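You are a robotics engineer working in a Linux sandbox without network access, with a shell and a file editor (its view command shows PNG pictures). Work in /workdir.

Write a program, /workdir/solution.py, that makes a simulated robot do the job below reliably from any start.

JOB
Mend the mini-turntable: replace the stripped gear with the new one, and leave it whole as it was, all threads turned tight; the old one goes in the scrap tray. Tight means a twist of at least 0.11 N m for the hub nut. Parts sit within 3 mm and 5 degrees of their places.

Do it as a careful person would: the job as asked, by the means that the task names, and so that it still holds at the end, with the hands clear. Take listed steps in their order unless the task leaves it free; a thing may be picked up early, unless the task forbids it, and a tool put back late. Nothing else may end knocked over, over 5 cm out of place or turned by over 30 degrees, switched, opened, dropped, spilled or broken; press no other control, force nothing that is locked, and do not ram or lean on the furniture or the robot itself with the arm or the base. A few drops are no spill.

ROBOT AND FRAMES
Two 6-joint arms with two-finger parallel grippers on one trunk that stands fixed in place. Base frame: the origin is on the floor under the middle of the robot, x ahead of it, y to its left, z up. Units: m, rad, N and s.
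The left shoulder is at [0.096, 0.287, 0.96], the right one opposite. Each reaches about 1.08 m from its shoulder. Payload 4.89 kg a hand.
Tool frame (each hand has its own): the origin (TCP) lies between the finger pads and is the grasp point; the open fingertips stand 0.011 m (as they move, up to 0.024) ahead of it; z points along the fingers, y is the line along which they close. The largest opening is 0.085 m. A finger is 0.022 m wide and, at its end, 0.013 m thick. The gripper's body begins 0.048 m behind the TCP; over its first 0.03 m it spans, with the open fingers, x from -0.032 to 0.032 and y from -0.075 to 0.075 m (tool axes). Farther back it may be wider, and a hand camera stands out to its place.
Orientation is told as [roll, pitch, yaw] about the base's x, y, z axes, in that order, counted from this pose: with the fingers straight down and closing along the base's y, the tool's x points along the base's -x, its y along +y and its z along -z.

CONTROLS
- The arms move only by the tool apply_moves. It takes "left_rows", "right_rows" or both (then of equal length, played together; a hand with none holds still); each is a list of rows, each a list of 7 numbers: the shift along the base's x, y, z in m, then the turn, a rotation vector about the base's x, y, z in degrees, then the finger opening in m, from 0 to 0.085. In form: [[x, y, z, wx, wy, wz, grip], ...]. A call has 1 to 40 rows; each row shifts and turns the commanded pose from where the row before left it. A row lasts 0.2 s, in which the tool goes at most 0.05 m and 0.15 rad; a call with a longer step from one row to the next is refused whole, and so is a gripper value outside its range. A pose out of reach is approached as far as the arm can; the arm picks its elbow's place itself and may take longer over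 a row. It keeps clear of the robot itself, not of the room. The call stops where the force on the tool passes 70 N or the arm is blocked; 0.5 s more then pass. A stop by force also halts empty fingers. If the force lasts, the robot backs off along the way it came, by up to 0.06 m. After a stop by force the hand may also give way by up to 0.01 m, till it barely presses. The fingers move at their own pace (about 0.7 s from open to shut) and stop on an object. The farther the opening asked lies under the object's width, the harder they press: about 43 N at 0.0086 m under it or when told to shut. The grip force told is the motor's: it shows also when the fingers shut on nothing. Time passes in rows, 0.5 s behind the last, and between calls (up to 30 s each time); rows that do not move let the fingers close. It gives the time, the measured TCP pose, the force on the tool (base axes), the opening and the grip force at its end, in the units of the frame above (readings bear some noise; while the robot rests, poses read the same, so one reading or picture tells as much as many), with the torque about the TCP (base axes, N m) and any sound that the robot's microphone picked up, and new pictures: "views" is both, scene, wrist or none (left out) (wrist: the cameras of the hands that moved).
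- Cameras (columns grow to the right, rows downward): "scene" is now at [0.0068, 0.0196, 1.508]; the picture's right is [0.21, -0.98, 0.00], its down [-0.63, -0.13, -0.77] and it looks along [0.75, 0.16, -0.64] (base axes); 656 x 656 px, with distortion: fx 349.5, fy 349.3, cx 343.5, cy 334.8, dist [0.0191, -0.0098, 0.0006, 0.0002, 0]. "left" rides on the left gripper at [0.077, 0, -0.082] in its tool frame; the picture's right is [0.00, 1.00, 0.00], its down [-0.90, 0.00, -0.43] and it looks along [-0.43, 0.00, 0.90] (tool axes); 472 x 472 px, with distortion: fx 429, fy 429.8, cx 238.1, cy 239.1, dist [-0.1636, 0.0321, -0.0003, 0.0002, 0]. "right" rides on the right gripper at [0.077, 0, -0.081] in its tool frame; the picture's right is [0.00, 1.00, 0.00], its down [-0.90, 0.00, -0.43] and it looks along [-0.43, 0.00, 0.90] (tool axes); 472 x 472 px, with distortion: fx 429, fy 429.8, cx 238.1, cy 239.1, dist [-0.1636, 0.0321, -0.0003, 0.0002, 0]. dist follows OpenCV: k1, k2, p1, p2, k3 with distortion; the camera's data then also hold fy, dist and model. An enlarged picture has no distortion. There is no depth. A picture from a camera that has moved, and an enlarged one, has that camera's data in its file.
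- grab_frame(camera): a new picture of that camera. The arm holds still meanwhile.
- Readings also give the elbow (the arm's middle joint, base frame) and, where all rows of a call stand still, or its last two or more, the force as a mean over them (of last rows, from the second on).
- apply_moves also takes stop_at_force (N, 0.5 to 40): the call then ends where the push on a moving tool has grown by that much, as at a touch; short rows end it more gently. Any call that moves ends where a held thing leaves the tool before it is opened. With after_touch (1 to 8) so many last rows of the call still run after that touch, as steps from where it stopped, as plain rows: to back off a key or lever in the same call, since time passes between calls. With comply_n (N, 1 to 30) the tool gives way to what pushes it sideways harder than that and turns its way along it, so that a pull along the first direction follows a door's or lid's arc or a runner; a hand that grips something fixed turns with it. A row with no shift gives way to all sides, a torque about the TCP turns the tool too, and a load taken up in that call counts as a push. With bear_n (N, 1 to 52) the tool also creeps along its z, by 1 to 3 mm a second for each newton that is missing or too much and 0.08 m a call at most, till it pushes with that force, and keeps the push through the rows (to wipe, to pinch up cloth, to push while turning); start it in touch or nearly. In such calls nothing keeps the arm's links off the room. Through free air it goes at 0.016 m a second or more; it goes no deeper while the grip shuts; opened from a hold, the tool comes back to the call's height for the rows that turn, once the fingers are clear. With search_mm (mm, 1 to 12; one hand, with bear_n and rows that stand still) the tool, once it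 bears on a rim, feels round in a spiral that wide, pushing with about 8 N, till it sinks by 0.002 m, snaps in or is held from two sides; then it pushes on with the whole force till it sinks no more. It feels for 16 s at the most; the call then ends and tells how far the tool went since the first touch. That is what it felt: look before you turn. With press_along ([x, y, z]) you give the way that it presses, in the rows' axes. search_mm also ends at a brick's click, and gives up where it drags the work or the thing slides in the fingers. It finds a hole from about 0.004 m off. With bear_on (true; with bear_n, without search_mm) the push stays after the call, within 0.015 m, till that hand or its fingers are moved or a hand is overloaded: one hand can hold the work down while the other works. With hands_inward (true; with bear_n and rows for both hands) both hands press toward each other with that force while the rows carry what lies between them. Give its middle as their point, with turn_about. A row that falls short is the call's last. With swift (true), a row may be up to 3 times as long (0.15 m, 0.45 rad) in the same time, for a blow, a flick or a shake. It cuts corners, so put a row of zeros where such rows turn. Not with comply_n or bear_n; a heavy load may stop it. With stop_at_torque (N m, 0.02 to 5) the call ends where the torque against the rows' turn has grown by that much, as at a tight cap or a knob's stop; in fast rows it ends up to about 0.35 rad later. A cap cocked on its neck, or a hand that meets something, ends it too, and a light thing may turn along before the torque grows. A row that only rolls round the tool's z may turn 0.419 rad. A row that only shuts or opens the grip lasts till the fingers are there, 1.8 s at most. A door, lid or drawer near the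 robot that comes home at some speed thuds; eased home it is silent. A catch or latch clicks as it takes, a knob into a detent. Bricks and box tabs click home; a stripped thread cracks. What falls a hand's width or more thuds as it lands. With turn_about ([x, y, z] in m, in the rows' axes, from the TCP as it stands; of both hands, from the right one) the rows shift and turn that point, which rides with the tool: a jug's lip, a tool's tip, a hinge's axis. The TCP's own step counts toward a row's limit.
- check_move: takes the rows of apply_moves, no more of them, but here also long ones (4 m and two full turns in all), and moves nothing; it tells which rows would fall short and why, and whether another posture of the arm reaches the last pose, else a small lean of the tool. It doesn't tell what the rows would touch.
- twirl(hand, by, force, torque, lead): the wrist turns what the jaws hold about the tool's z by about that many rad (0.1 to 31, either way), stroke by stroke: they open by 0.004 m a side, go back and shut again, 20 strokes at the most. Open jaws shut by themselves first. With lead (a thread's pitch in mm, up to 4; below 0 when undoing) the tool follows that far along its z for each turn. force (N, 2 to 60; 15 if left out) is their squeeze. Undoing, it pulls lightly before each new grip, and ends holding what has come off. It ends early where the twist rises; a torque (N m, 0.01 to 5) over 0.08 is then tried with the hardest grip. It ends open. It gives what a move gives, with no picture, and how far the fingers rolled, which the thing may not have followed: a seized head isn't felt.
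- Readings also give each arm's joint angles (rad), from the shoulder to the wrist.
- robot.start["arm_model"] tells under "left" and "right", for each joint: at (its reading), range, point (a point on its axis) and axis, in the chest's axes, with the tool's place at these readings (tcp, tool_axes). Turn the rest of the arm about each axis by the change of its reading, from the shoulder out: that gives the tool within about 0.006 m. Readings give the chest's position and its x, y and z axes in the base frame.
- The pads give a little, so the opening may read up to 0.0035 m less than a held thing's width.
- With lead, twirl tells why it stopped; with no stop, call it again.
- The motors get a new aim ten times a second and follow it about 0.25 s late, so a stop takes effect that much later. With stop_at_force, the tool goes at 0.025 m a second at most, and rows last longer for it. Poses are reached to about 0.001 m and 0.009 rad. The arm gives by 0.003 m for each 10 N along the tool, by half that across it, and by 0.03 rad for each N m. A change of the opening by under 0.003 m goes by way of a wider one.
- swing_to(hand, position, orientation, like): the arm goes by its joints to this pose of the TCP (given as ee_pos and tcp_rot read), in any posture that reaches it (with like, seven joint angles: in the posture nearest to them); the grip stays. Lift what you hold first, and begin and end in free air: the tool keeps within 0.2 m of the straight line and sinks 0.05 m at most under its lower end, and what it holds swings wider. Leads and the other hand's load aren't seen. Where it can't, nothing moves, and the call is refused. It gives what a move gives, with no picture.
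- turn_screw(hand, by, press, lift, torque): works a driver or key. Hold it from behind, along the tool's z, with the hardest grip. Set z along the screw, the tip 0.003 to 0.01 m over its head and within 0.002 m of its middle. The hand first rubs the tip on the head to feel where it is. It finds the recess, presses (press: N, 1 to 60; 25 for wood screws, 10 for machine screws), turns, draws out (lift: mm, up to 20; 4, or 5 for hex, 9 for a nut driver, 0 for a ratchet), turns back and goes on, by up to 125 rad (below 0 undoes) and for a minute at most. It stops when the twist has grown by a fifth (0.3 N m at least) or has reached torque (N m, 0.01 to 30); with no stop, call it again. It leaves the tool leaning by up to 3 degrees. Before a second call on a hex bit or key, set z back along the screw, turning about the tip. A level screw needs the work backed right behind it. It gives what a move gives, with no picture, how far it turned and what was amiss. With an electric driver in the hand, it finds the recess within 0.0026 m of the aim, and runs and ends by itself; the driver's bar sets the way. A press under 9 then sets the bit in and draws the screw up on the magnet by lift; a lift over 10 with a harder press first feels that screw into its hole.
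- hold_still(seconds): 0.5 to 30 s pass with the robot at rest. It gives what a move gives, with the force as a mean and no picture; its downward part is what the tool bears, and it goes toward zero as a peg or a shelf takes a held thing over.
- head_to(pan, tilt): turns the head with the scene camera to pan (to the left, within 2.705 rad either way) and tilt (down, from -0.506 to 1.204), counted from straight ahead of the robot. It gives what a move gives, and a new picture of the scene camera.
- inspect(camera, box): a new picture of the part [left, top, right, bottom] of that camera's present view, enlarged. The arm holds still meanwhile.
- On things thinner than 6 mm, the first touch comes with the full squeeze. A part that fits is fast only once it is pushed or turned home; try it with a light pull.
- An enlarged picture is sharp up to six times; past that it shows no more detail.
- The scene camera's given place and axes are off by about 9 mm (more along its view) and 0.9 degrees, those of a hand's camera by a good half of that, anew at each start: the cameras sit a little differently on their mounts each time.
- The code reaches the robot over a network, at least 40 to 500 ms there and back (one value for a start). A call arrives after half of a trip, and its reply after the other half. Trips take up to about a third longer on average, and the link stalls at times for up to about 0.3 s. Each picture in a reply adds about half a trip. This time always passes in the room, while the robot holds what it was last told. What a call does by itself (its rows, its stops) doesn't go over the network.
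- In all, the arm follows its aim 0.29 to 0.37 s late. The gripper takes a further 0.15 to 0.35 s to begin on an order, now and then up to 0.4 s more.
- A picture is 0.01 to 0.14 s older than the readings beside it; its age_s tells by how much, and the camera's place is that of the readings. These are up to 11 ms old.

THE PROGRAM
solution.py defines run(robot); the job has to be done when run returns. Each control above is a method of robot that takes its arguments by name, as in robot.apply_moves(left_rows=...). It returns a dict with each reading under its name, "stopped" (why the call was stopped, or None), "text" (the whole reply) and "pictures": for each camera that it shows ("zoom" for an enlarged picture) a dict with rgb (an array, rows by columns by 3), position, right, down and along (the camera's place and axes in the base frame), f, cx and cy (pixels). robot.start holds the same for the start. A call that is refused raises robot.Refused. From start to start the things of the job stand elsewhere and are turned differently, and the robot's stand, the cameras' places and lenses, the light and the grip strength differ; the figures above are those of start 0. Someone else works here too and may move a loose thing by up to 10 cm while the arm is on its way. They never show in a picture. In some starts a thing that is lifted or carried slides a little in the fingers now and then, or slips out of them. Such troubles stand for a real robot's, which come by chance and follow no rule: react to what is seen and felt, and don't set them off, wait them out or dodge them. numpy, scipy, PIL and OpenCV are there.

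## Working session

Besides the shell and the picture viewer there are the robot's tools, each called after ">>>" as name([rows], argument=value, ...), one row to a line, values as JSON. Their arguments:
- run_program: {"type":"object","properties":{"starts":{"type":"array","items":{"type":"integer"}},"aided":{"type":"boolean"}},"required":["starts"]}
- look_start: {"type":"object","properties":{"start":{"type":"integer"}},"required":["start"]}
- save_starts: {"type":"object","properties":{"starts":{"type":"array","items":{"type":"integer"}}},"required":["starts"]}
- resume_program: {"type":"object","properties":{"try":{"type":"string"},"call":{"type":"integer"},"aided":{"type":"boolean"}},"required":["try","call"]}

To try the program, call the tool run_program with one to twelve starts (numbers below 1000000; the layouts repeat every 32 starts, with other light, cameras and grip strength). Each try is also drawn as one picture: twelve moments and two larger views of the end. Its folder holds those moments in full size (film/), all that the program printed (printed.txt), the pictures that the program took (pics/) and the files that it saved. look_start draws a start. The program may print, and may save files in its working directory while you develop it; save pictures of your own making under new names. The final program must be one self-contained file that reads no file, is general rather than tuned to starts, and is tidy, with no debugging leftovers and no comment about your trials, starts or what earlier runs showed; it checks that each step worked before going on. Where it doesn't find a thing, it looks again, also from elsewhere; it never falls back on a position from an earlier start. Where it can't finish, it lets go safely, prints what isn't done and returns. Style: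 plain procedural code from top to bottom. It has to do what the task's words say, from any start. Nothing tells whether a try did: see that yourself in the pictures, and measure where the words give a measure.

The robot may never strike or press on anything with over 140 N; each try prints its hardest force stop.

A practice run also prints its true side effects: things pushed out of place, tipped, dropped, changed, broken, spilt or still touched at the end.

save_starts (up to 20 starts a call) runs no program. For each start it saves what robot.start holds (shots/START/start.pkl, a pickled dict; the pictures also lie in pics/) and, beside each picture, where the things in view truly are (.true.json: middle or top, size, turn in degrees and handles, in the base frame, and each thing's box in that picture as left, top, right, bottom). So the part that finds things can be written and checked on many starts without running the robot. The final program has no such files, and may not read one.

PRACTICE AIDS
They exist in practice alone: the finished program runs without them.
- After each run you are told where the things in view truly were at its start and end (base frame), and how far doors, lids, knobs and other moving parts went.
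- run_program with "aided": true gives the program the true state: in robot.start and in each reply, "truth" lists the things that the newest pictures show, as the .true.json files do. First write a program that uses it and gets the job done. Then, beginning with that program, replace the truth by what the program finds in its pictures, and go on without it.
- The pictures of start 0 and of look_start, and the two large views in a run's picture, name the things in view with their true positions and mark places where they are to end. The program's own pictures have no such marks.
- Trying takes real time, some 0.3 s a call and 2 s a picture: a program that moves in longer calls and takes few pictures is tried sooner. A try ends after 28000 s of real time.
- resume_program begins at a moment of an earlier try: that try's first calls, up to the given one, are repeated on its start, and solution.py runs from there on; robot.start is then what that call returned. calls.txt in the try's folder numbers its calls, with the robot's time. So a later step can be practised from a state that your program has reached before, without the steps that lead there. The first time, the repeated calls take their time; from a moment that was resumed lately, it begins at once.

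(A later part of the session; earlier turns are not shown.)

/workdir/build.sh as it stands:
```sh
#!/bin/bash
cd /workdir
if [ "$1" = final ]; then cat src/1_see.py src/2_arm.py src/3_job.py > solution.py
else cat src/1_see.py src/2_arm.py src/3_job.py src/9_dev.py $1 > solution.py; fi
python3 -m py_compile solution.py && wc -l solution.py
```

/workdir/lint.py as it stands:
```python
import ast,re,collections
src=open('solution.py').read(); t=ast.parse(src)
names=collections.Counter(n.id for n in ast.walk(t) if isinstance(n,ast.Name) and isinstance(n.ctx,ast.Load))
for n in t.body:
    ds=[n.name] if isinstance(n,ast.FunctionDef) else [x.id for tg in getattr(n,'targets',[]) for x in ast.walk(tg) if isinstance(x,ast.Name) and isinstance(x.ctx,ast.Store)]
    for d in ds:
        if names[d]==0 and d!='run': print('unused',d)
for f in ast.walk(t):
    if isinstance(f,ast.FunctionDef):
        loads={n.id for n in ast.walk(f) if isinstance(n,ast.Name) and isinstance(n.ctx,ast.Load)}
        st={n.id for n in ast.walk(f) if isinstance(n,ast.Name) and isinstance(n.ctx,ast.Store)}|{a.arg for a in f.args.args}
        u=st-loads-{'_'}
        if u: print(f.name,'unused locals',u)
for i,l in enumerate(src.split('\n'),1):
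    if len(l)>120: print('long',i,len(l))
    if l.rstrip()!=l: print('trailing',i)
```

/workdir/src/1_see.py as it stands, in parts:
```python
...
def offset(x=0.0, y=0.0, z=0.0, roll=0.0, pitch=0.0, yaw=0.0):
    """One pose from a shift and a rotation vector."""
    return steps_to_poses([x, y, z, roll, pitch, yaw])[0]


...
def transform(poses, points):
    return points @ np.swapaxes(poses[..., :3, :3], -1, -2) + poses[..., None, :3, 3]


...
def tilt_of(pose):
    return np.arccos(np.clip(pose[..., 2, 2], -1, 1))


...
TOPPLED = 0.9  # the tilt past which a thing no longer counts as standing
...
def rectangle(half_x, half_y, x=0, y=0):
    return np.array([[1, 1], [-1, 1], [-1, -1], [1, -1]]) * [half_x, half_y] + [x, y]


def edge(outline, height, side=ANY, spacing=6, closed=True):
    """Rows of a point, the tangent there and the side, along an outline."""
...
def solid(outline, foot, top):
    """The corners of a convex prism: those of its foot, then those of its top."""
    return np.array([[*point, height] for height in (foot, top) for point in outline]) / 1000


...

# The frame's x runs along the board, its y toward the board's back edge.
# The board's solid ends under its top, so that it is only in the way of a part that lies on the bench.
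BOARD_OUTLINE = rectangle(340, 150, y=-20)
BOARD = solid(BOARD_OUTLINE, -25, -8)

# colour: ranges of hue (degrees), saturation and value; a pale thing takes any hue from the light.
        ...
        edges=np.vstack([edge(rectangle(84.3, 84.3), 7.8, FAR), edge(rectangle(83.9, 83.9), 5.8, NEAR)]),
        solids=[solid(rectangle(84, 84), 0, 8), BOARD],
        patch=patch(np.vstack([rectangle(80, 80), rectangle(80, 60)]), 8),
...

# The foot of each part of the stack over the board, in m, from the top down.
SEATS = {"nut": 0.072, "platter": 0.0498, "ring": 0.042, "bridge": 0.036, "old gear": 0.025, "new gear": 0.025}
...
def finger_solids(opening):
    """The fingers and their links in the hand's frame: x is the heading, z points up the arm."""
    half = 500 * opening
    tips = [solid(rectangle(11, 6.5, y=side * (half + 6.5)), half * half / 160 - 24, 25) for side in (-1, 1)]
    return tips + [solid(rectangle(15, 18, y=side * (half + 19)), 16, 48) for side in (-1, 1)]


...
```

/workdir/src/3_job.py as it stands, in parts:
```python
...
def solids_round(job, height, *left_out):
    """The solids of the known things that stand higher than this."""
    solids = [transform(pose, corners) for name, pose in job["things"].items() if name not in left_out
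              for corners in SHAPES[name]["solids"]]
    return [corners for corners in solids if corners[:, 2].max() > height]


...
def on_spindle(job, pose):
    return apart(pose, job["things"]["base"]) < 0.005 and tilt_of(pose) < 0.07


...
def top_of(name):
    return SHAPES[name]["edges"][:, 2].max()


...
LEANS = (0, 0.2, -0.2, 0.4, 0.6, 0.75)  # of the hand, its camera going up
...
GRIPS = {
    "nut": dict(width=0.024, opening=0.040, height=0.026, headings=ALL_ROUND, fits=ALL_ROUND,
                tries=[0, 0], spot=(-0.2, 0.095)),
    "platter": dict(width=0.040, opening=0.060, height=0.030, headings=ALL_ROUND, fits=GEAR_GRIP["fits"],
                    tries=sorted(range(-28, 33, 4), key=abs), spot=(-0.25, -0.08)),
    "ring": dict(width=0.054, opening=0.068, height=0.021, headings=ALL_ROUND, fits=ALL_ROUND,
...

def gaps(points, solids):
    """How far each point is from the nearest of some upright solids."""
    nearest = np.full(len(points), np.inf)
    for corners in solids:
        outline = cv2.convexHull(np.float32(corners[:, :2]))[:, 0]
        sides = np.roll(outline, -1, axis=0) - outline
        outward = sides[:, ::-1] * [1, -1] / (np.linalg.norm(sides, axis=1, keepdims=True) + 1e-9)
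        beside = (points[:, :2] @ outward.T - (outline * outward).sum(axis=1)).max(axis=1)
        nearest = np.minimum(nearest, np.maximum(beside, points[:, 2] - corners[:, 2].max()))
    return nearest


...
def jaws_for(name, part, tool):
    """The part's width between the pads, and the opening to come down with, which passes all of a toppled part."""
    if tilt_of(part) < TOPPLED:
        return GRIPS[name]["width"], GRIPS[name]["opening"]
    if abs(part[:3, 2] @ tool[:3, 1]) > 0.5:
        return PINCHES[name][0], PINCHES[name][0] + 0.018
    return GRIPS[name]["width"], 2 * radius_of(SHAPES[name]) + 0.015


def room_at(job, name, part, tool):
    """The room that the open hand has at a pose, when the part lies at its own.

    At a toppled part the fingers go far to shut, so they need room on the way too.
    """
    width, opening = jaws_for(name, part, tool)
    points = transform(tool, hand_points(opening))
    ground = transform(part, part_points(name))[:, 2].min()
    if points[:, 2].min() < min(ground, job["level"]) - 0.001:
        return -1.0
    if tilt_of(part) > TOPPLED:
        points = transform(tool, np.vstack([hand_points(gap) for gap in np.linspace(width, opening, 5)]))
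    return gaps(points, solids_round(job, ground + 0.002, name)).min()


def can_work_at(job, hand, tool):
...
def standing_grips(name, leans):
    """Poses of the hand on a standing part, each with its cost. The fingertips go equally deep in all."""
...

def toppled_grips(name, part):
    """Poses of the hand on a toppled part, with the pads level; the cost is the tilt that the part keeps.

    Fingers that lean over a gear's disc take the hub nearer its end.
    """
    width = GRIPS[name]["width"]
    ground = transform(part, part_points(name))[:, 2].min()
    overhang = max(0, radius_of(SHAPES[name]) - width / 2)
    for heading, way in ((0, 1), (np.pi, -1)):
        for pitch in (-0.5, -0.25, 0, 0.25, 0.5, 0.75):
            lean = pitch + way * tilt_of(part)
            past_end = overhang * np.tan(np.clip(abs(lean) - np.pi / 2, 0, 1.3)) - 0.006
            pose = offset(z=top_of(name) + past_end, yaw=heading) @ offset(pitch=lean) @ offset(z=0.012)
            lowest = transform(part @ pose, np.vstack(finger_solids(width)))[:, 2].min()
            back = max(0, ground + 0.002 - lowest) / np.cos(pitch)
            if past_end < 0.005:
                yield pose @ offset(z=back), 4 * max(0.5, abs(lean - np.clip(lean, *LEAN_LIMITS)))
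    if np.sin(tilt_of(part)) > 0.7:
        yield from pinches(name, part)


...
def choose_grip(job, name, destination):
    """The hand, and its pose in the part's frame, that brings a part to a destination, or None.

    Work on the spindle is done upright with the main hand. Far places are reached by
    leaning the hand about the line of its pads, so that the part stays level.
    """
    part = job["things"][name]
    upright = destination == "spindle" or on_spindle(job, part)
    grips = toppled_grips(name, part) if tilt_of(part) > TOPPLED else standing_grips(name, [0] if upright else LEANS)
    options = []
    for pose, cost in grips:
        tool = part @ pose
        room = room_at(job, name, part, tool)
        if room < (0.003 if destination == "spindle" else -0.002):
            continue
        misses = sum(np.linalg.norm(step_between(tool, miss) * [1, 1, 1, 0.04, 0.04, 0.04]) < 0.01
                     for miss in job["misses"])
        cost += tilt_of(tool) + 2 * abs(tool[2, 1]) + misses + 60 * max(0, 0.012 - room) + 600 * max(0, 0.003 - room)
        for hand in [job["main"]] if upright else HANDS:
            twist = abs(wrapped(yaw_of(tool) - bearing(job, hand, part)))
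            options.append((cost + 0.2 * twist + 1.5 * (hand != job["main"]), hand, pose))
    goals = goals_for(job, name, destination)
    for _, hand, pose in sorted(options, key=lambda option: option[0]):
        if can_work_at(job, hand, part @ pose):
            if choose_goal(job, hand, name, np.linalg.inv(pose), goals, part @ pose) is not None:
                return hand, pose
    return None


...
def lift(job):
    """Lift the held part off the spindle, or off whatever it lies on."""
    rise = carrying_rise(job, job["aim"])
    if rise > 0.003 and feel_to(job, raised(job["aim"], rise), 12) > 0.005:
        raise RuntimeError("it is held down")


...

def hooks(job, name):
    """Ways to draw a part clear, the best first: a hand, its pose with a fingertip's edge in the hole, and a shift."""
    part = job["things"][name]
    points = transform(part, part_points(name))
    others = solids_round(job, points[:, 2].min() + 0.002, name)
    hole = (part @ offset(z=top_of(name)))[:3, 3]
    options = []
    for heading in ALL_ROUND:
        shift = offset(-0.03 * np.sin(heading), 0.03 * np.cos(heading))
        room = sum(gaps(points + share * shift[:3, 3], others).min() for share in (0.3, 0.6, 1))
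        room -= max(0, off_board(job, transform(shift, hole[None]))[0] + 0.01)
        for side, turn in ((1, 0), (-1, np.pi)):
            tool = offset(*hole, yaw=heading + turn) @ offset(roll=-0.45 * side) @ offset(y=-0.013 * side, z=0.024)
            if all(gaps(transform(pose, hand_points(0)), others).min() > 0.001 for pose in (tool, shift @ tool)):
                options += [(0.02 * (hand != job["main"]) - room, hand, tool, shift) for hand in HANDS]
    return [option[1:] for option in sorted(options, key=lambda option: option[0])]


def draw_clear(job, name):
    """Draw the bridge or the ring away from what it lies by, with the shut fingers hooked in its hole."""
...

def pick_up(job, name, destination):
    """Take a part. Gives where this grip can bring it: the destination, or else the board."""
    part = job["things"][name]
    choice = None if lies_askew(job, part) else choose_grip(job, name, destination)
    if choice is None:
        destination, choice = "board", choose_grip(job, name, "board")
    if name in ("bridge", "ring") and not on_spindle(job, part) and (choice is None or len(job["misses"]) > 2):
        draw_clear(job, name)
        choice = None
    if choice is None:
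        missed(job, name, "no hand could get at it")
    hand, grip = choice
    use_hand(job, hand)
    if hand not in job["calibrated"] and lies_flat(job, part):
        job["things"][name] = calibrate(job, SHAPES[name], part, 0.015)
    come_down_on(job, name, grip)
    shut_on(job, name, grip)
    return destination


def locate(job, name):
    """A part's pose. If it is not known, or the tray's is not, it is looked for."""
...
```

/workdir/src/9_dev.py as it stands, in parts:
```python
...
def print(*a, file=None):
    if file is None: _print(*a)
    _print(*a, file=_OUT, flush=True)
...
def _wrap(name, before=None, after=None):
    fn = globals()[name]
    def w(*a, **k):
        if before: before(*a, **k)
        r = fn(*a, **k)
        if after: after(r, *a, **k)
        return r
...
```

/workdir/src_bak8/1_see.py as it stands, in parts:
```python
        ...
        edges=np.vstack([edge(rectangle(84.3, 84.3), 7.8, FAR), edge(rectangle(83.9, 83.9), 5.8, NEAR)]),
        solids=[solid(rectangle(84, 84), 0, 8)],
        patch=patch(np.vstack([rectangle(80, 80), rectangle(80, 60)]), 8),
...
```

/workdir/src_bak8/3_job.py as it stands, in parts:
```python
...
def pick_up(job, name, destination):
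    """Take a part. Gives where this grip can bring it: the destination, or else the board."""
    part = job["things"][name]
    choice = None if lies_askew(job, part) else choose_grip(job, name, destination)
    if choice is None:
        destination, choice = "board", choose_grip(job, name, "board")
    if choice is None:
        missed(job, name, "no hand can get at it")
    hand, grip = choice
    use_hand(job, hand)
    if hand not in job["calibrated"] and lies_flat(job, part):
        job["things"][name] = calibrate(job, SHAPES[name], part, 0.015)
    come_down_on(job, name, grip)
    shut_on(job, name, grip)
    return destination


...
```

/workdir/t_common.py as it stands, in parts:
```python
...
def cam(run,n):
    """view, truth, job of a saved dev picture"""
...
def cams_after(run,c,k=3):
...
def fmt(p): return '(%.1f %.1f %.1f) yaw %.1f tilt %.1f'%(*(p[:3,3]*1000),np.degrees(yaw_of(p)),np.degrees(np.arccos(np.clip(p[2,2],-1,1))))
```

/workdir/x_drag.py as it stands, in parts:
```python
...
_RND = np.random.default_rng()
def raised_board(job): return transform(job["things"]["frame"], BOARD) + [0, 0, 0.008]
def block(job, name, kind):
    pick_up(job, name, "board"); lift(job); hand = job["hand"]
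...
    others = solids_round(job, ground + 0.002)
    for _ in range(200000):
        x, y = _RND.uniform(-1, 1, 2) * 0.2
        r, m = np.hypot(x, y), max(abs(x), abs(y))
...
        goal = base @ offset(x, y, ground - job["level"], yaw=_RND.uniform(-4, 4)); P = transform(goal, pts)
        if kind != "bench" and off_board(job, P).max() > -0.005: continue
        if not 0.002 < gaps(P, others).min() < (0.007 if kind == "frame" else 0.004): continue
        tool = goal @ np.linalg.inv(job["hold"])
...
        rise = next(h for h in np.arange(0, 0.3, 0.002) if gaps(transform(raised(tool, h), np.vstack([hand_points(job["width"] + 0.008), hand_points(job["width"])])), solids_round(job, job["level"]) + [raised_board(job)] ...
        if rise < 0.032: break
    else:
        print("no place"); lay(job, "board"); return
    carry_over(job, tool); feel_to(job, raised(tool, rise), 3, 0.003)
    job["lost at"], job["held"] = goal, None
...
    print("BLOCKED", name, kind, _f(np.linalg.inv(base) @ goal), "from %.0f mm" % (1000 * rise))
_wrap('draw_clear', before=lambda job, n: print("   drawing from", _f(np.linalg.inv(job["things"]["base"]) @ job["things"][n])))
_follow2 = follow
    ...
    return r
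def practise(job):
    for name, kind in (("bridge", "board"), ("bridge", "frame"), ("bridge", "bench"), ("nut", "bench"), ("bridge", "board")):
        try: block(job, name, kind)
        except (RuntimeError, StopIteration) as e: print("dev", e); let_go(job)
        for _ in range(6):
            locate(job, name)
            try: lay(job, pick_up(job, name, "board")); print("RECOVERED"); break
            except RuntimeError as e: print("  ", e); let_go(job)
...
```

```bash
cd /workdir && cp -r src src_bak9 && python3 - <<'EOF'
p='src/1_see.py'; s=open(p).read()
s=s.replace('''# The board's solid ends under its top, so that it is only in the way of a part that lies on the bench.
''','').replace("BOARD = solid(BOARD_OUTLINE, -25, -8)","BOARD = solid(BOARD_OUTLINE, -25, 0)").replace("solids=[solid(rectangle(84, 84), 0, 8), BOARD],","solids=[solid(rectangle(84, 84), 0, 8)],")
old='''# The frame's x runs along the board, its y toward the board's back edge.
BOARD_OUTLINE = rectangle(340, 150, y=-20)
BOARD = solid(BOARD_OUTLINE, -25, 0)

'''
assert old in s
s=s.replace(old,'').replace("# The foot of each part of the stack",old+"# The foot of each part of the stack")
open(p,'w').write(s)
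p='src/3_job.py'; s=open(p).read()
a=s.index('def hooks'); b=s.index('def pick_up'); s=s[:a]+s[b:]
s=s.replace('''    if name in ("bridge", "ring") and not on_spindle(job, part) and (choice is None or len(job["misses"]) > 2):
        draw_clear(job, name)
        choice = None
''','').replace("no hand could get at it","no hand can get at it")
s=s.replace('''    return gaps(points, solids_round(job, ground + 0.002, name)).min()
''','''    solids = solids_round(job, ground + 0.002, name)
    if ground < job["level"] - 0.012:
        solids.append(transform(job["things"]["frame"], BOARD))
    return gaps(points, solids).min()
''')
s=s.replace('''    if tilt_of(part) < TOPPLED:
        return GRIPS[name]["width"], GRIPS[name]["opening"]
''','''    if tilt_of(part) < TOPPLED:
        by_rim = abs((np.linalg.inv(tool) @ part)[1, 3]) > 0.012
        return RIM_JAWS if by_rim else (GRIPS[name]["width"], GRIPS[name]["opening"])
''')
s=s.replace('''

def gaps(points, solids):''','''
# The width between the pads and the opening, for taking the bridge or the ring between its hole and its side.
RIM_JAWS = (0.0165, 0.026)


def gaps(points, solids):''')
s=s.replace('''def toppled_grips(name, part):''','''def rim_grips(name):
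    """Poses of the hand with the edge of one fingertip in a part's hole, for a part that has one side blocked."""
    for heading in GRIPS[name]["headings"] if name in ("bridge", "ring") else ():
        for side in (-0.02, 0.02):
            lowest_edge = offset(yaw=heading) @ offset(0.0035, side, top_of(name) - 0.0045, pitch=0.45)
            yield lowest_edge @ offset(x=-0.011, z=0.0235), 2.0


def toppled_grips(name, part):''')
s=s.replace('''    grips = toppled_grips(name, part) if tilt_of(part) > TOPPLED else standing_grips(name, [0] if upright else LEANS)
''','''    if tilt_of(part) > TOPPLED:
        grips = toppled_grips(name, part)
    else:
        grips = standing_grips(name, [0]) if upright else [*standing_grips(name, LEANS), *rim_grips(name)]
''')
open(p,'w').write(s)
p='x_drag.py'; s=open(p).read()
s=s.replace("+ [0, 0, 0.008]","")
a=s.index("_wrap('draw_clear'"); b=s.index('def practise')
s=s[:a]+'''_wrap('shut_on', before=lambda job, n, g: print("   grip", "RIM" if abs(np.linalg.inv(g)[1, 3]) > 0.012 else "plain"))
'''+s[b:]
s=s.replace('''    pick_up(job, name, "board"); lift(job)''','''    locate(job, name); pick_up(job, name, "board"); lift(job)''').replace("others = solids_round(job, ground + 0.002)","others = solids_round(job, ground + 0.002) + [raised_board(job)] * (kind == 'bench')")
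open(p,'w').write(s)
EOF
sed -n '/^def room_at/,/^def can_work/p;/^def jaws_for/,/^def room_at/p' src/3_job.py; ./build.sh final; python3 lint.py; ./build.sh x_drag.py; cat > t_rim.py <<'EOF'
from t_common import *
j=cam('041_start26',cams_after('041_start26',110,1)[0])[2]; j['things']['bridge']=j['lost at']; j['misses']=[]
h,p=choose_grip(j,'bridge','board'); print(h,fmt(p),jaws_for('bridge',j['things']['bridge'],j['things']['bridge']@p), room_at(j,'bridge',j['things']['bridge'],j['things']['bridge']@p))
P=transform(p,np.vstack(finger_solids(0.026)[:2])); print((P[P[:,2]<0.012]*1000).round(1))
EOF
python3 t_rim.py
```

```text
def jaws_for(name, part, tool):
    """The part's width between the pads, and the opening to come down with, which passes all of a toppled part."""
    if tilt_of(part) < TOPPLED:
        by_rim = abs((np.linalg.inv(tool) @ part)[1, 3]) > 0.012
        return RIM_JAWS if by_rim else (GRIPS[name]["width"], GRIPS[name]["opening"])
    if abs(part[:3, 2] @ tool[:3, 1]) > 0.5:
        return PINCHES[name][0], PINCHES[name][0] + 0.018
    return GRIPS[name]["width"], 2 * radius_of(SHAPES[name]) + 0.015


def room_at(job, name, part, tool):
def room_at(job, name, part, tool):
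    """The room that the open hand has at a pose, when the part lies at its own.

    At a toppled part the fingers go far to shut, so they need room on the way too.
    """
    width, opening = jaws_for(name, part, tool)
    points = transform(tool, hand_points(opening))
    ground = transform(part, part_points(name))[:, 2].min()
    if points[:, 2].min() < min(ground, job["level"]) - 0.001:
        return -1.0
    if tilt_of(part) > TOPPLED:
        points = transform(tool, np.vstack([hand_points(gap) for gap in np.linspace(width, opening, 5)]))
    solids = solids_round(job, ground + 0.002, name)
    if ground < job["level"] - 0.012:
        solids.append(transform(job["things"]["frame"], BOARD))
    return gaps(points, solids).min()


def can_work_at(job, hand, tool):
1686 solution.py
1789 solution.py
left (3.8 20.0 27.4) yaw 0.0 tilt 25.8 (0.0165, 0.026) 0.023722897474553584
[[  3.7   7.    2. ]
 [-16.1   7.   11.6]
 [-16.1  -6.   11.6]
 [  3.7  -6.    2. ]
 [  3.7  46.    2. ]
 [-16.1  46.   11.6]
 [-16.1  33.   11.6]
 [  3.7  33.    2. ]]
```

```bash
cd /workdir; ls; cat build.sh; cat x_drag.py; wc -l src/*; ls runs | tail -20
```

```text
__pycache__
_tail.py
build.sh
check_run.py
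geo.py
lastcams.py
lg.sh
lib.py
lint.py
m1.py
m2.py
m3.py
m4.py
m5.py
m_1027.png
m_1043.png
m_1055.png
m_5016.png
m_a.png
m_end.png
m_inner.png
m_nut.png
m_tray.png
mkresume.py
mont.py
par0.json
pics
r_probe.py
r_tail.py
runs
shots
solution.py
solution_v028.py
solution_v034.py
solution_v035.py
src
src_bak1
src_bak2
src_bak3
src_bak4
src_bak5
src_bak6
src_bak7
src_bak8
src_bak9
start0
stat_ins.py
stat_q.py
t2.py
t_12.py
t_12b.py
t_12c.py
t_9.py
t_board.py
t_cal.py
t_col.py
t_common.py
t_expo.py
t_fall.py
t_fall2.py
t_fall3.py
t_fall4.py
t_false.py
t_hand.py
t_head.py
t_held.py
t_hsv.py
t_neck.py
t_nut2.py
t_nut3.py
t_nut4.py
t_nut5.py
t_nut6.py
t_nut7.py
t_nutflip.py
t_off.py
t_over.py
t_plan.py
t_rim.py
t_sat.py
t_scene.py
t_spots.py
t_stress.py
t_survey.py
t_tg.py
t_v.py
t_wrist.py
v
x_centre.py
x_drag.py
x_drop.py
x_drop2.py
x_ins.py
x_play.py
x_topple.py
x_wedge.py
x_yaw.py
#!/bin/bash
cd /workdir
if [ "$1" = final ]; then cat src/1_see.py src/2_arm.py src/3_job.py > solution.py
else cat src/1_see.py src/2_arm.py src/3_job.py src/9_dev.py $1 > solution.py; fi
python3 -m py_compile solution.py && wc -l solution.py

# practice: lay the bridge where no grip takes it, then let the program recover it
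_RND = np.random.default_rng()
def raised_board(job): return transform(job["things"]["frame"], BOARD) 
def block(job, name, kind):
    locate(job, name); pick_up(job, name, "board"); lift(job); hand = job["hand"]
    base = job["things"]["base"]; pts = part_points(name); ground = job["level"] + {"board": 0, "frame": 0.008, "base": 0.019, "bench": -0.025}[kind]
    others = solids_round(job, ground + 0.002) + [raised_board(job)] * (kind == 'bench')
    for _ in range(200000):
        x, y = _RND.uniform(-1, 1, 2) * 0.2
        r, m = np.hypot(x, y), max(abs(x), abs(y))
        if kind == "base" and r > 0.05 or kind == "frame" and (r < 0.09 or m > 0.082) or kind == "board" and m < 0.1 or kind == "bench" and (y < 0.13 or x > 0): continue
        goal = base @ offset(x, y, ground - job["level"], yaw=_RND.uniform(-4, 4)); P = transform(goal, pts)
        if kind != "bench" and off_board(job, P).max() > -0.005: continue
        if not 0.002 < gaps(P, others).min() < (0.007 if kind == "frame" else 0.004): continue
        tool = goal @ np.linalg.inv(job["hold"])
        if not can_work_at(job, hand, tool) or name == "bridge" and room_at(job, name, goal, tool) > -0.004: continue
        rise = next(h for h in np.arange(0, 0.3, 0.002) if gaps(transform(raised(tool, h), np.vstack([hand_points(job["width"] + 0.008), hand_points(job["width"])])), solids_round(job, job["level"]) + [raised_board(job)] * (kind == "bench")).min() > 0.002)
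        if rise < 0.032: break
    else:
        print("no place"); lay(job, "board"); return
    carry_over(job, tool); feel_to(job, raised(tool, rise), 3, 0.003)
    job["lost at"], job["held"] = goal, None
    set_grip(job, job["width"] + 0.008); back_away(job)
    print("BLOCKED", name, kind, _f(np.linalg.inv(base) @ goal), "from %.0f mm" % (1000 * rise))
_wrap('shut_on', before=lambda job, n, g: print("   grip", "RIM" if abs(np.linalg.inv(g)[1, 3]) > 0.012 else "plain"))
def practise(job):
    for name, kind in (("bridge", "board"), ("bridge", "frame"), ("bridge", "bench"), ("nut", "bench"), ("bridge", "board")):
        try: block(job, name, kind)
        except (RuntimeError, StopIteration) as e: print("dev", e); let_go(job)
        for _ in range(6):
            locate(job, name)
            try: lay(job, pick_up(job, name, "board")); print("RECOVERED"); break
            except RuntimeError as e: print("  ", e); let_go(job)
STEPS[2:] = [("practice", practise)]

_ml = match_lost; _FAILS = [0]
def match_lost(*a):
    r = _ml(*a); _FAILS[0] = 0 if r is not None else _FAILS[0] + 1
    if _FAILS[0] > 4: raise ValueError("lost")
    return r
  516 src/1_see.py
  208 src/2_arm.py
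  962 src/3_job.py
   62 src/9_dev.py
 1748 total
039_start22
039_start4
040_start12
040_start22
040_start4
040_start9
041_start15
041_start2
041_start20
041_start26
041_start28
041_start31
041_start5
041_start9
042_start26
042_start5
043_start15
043_start26
043_start3
043_start5
```

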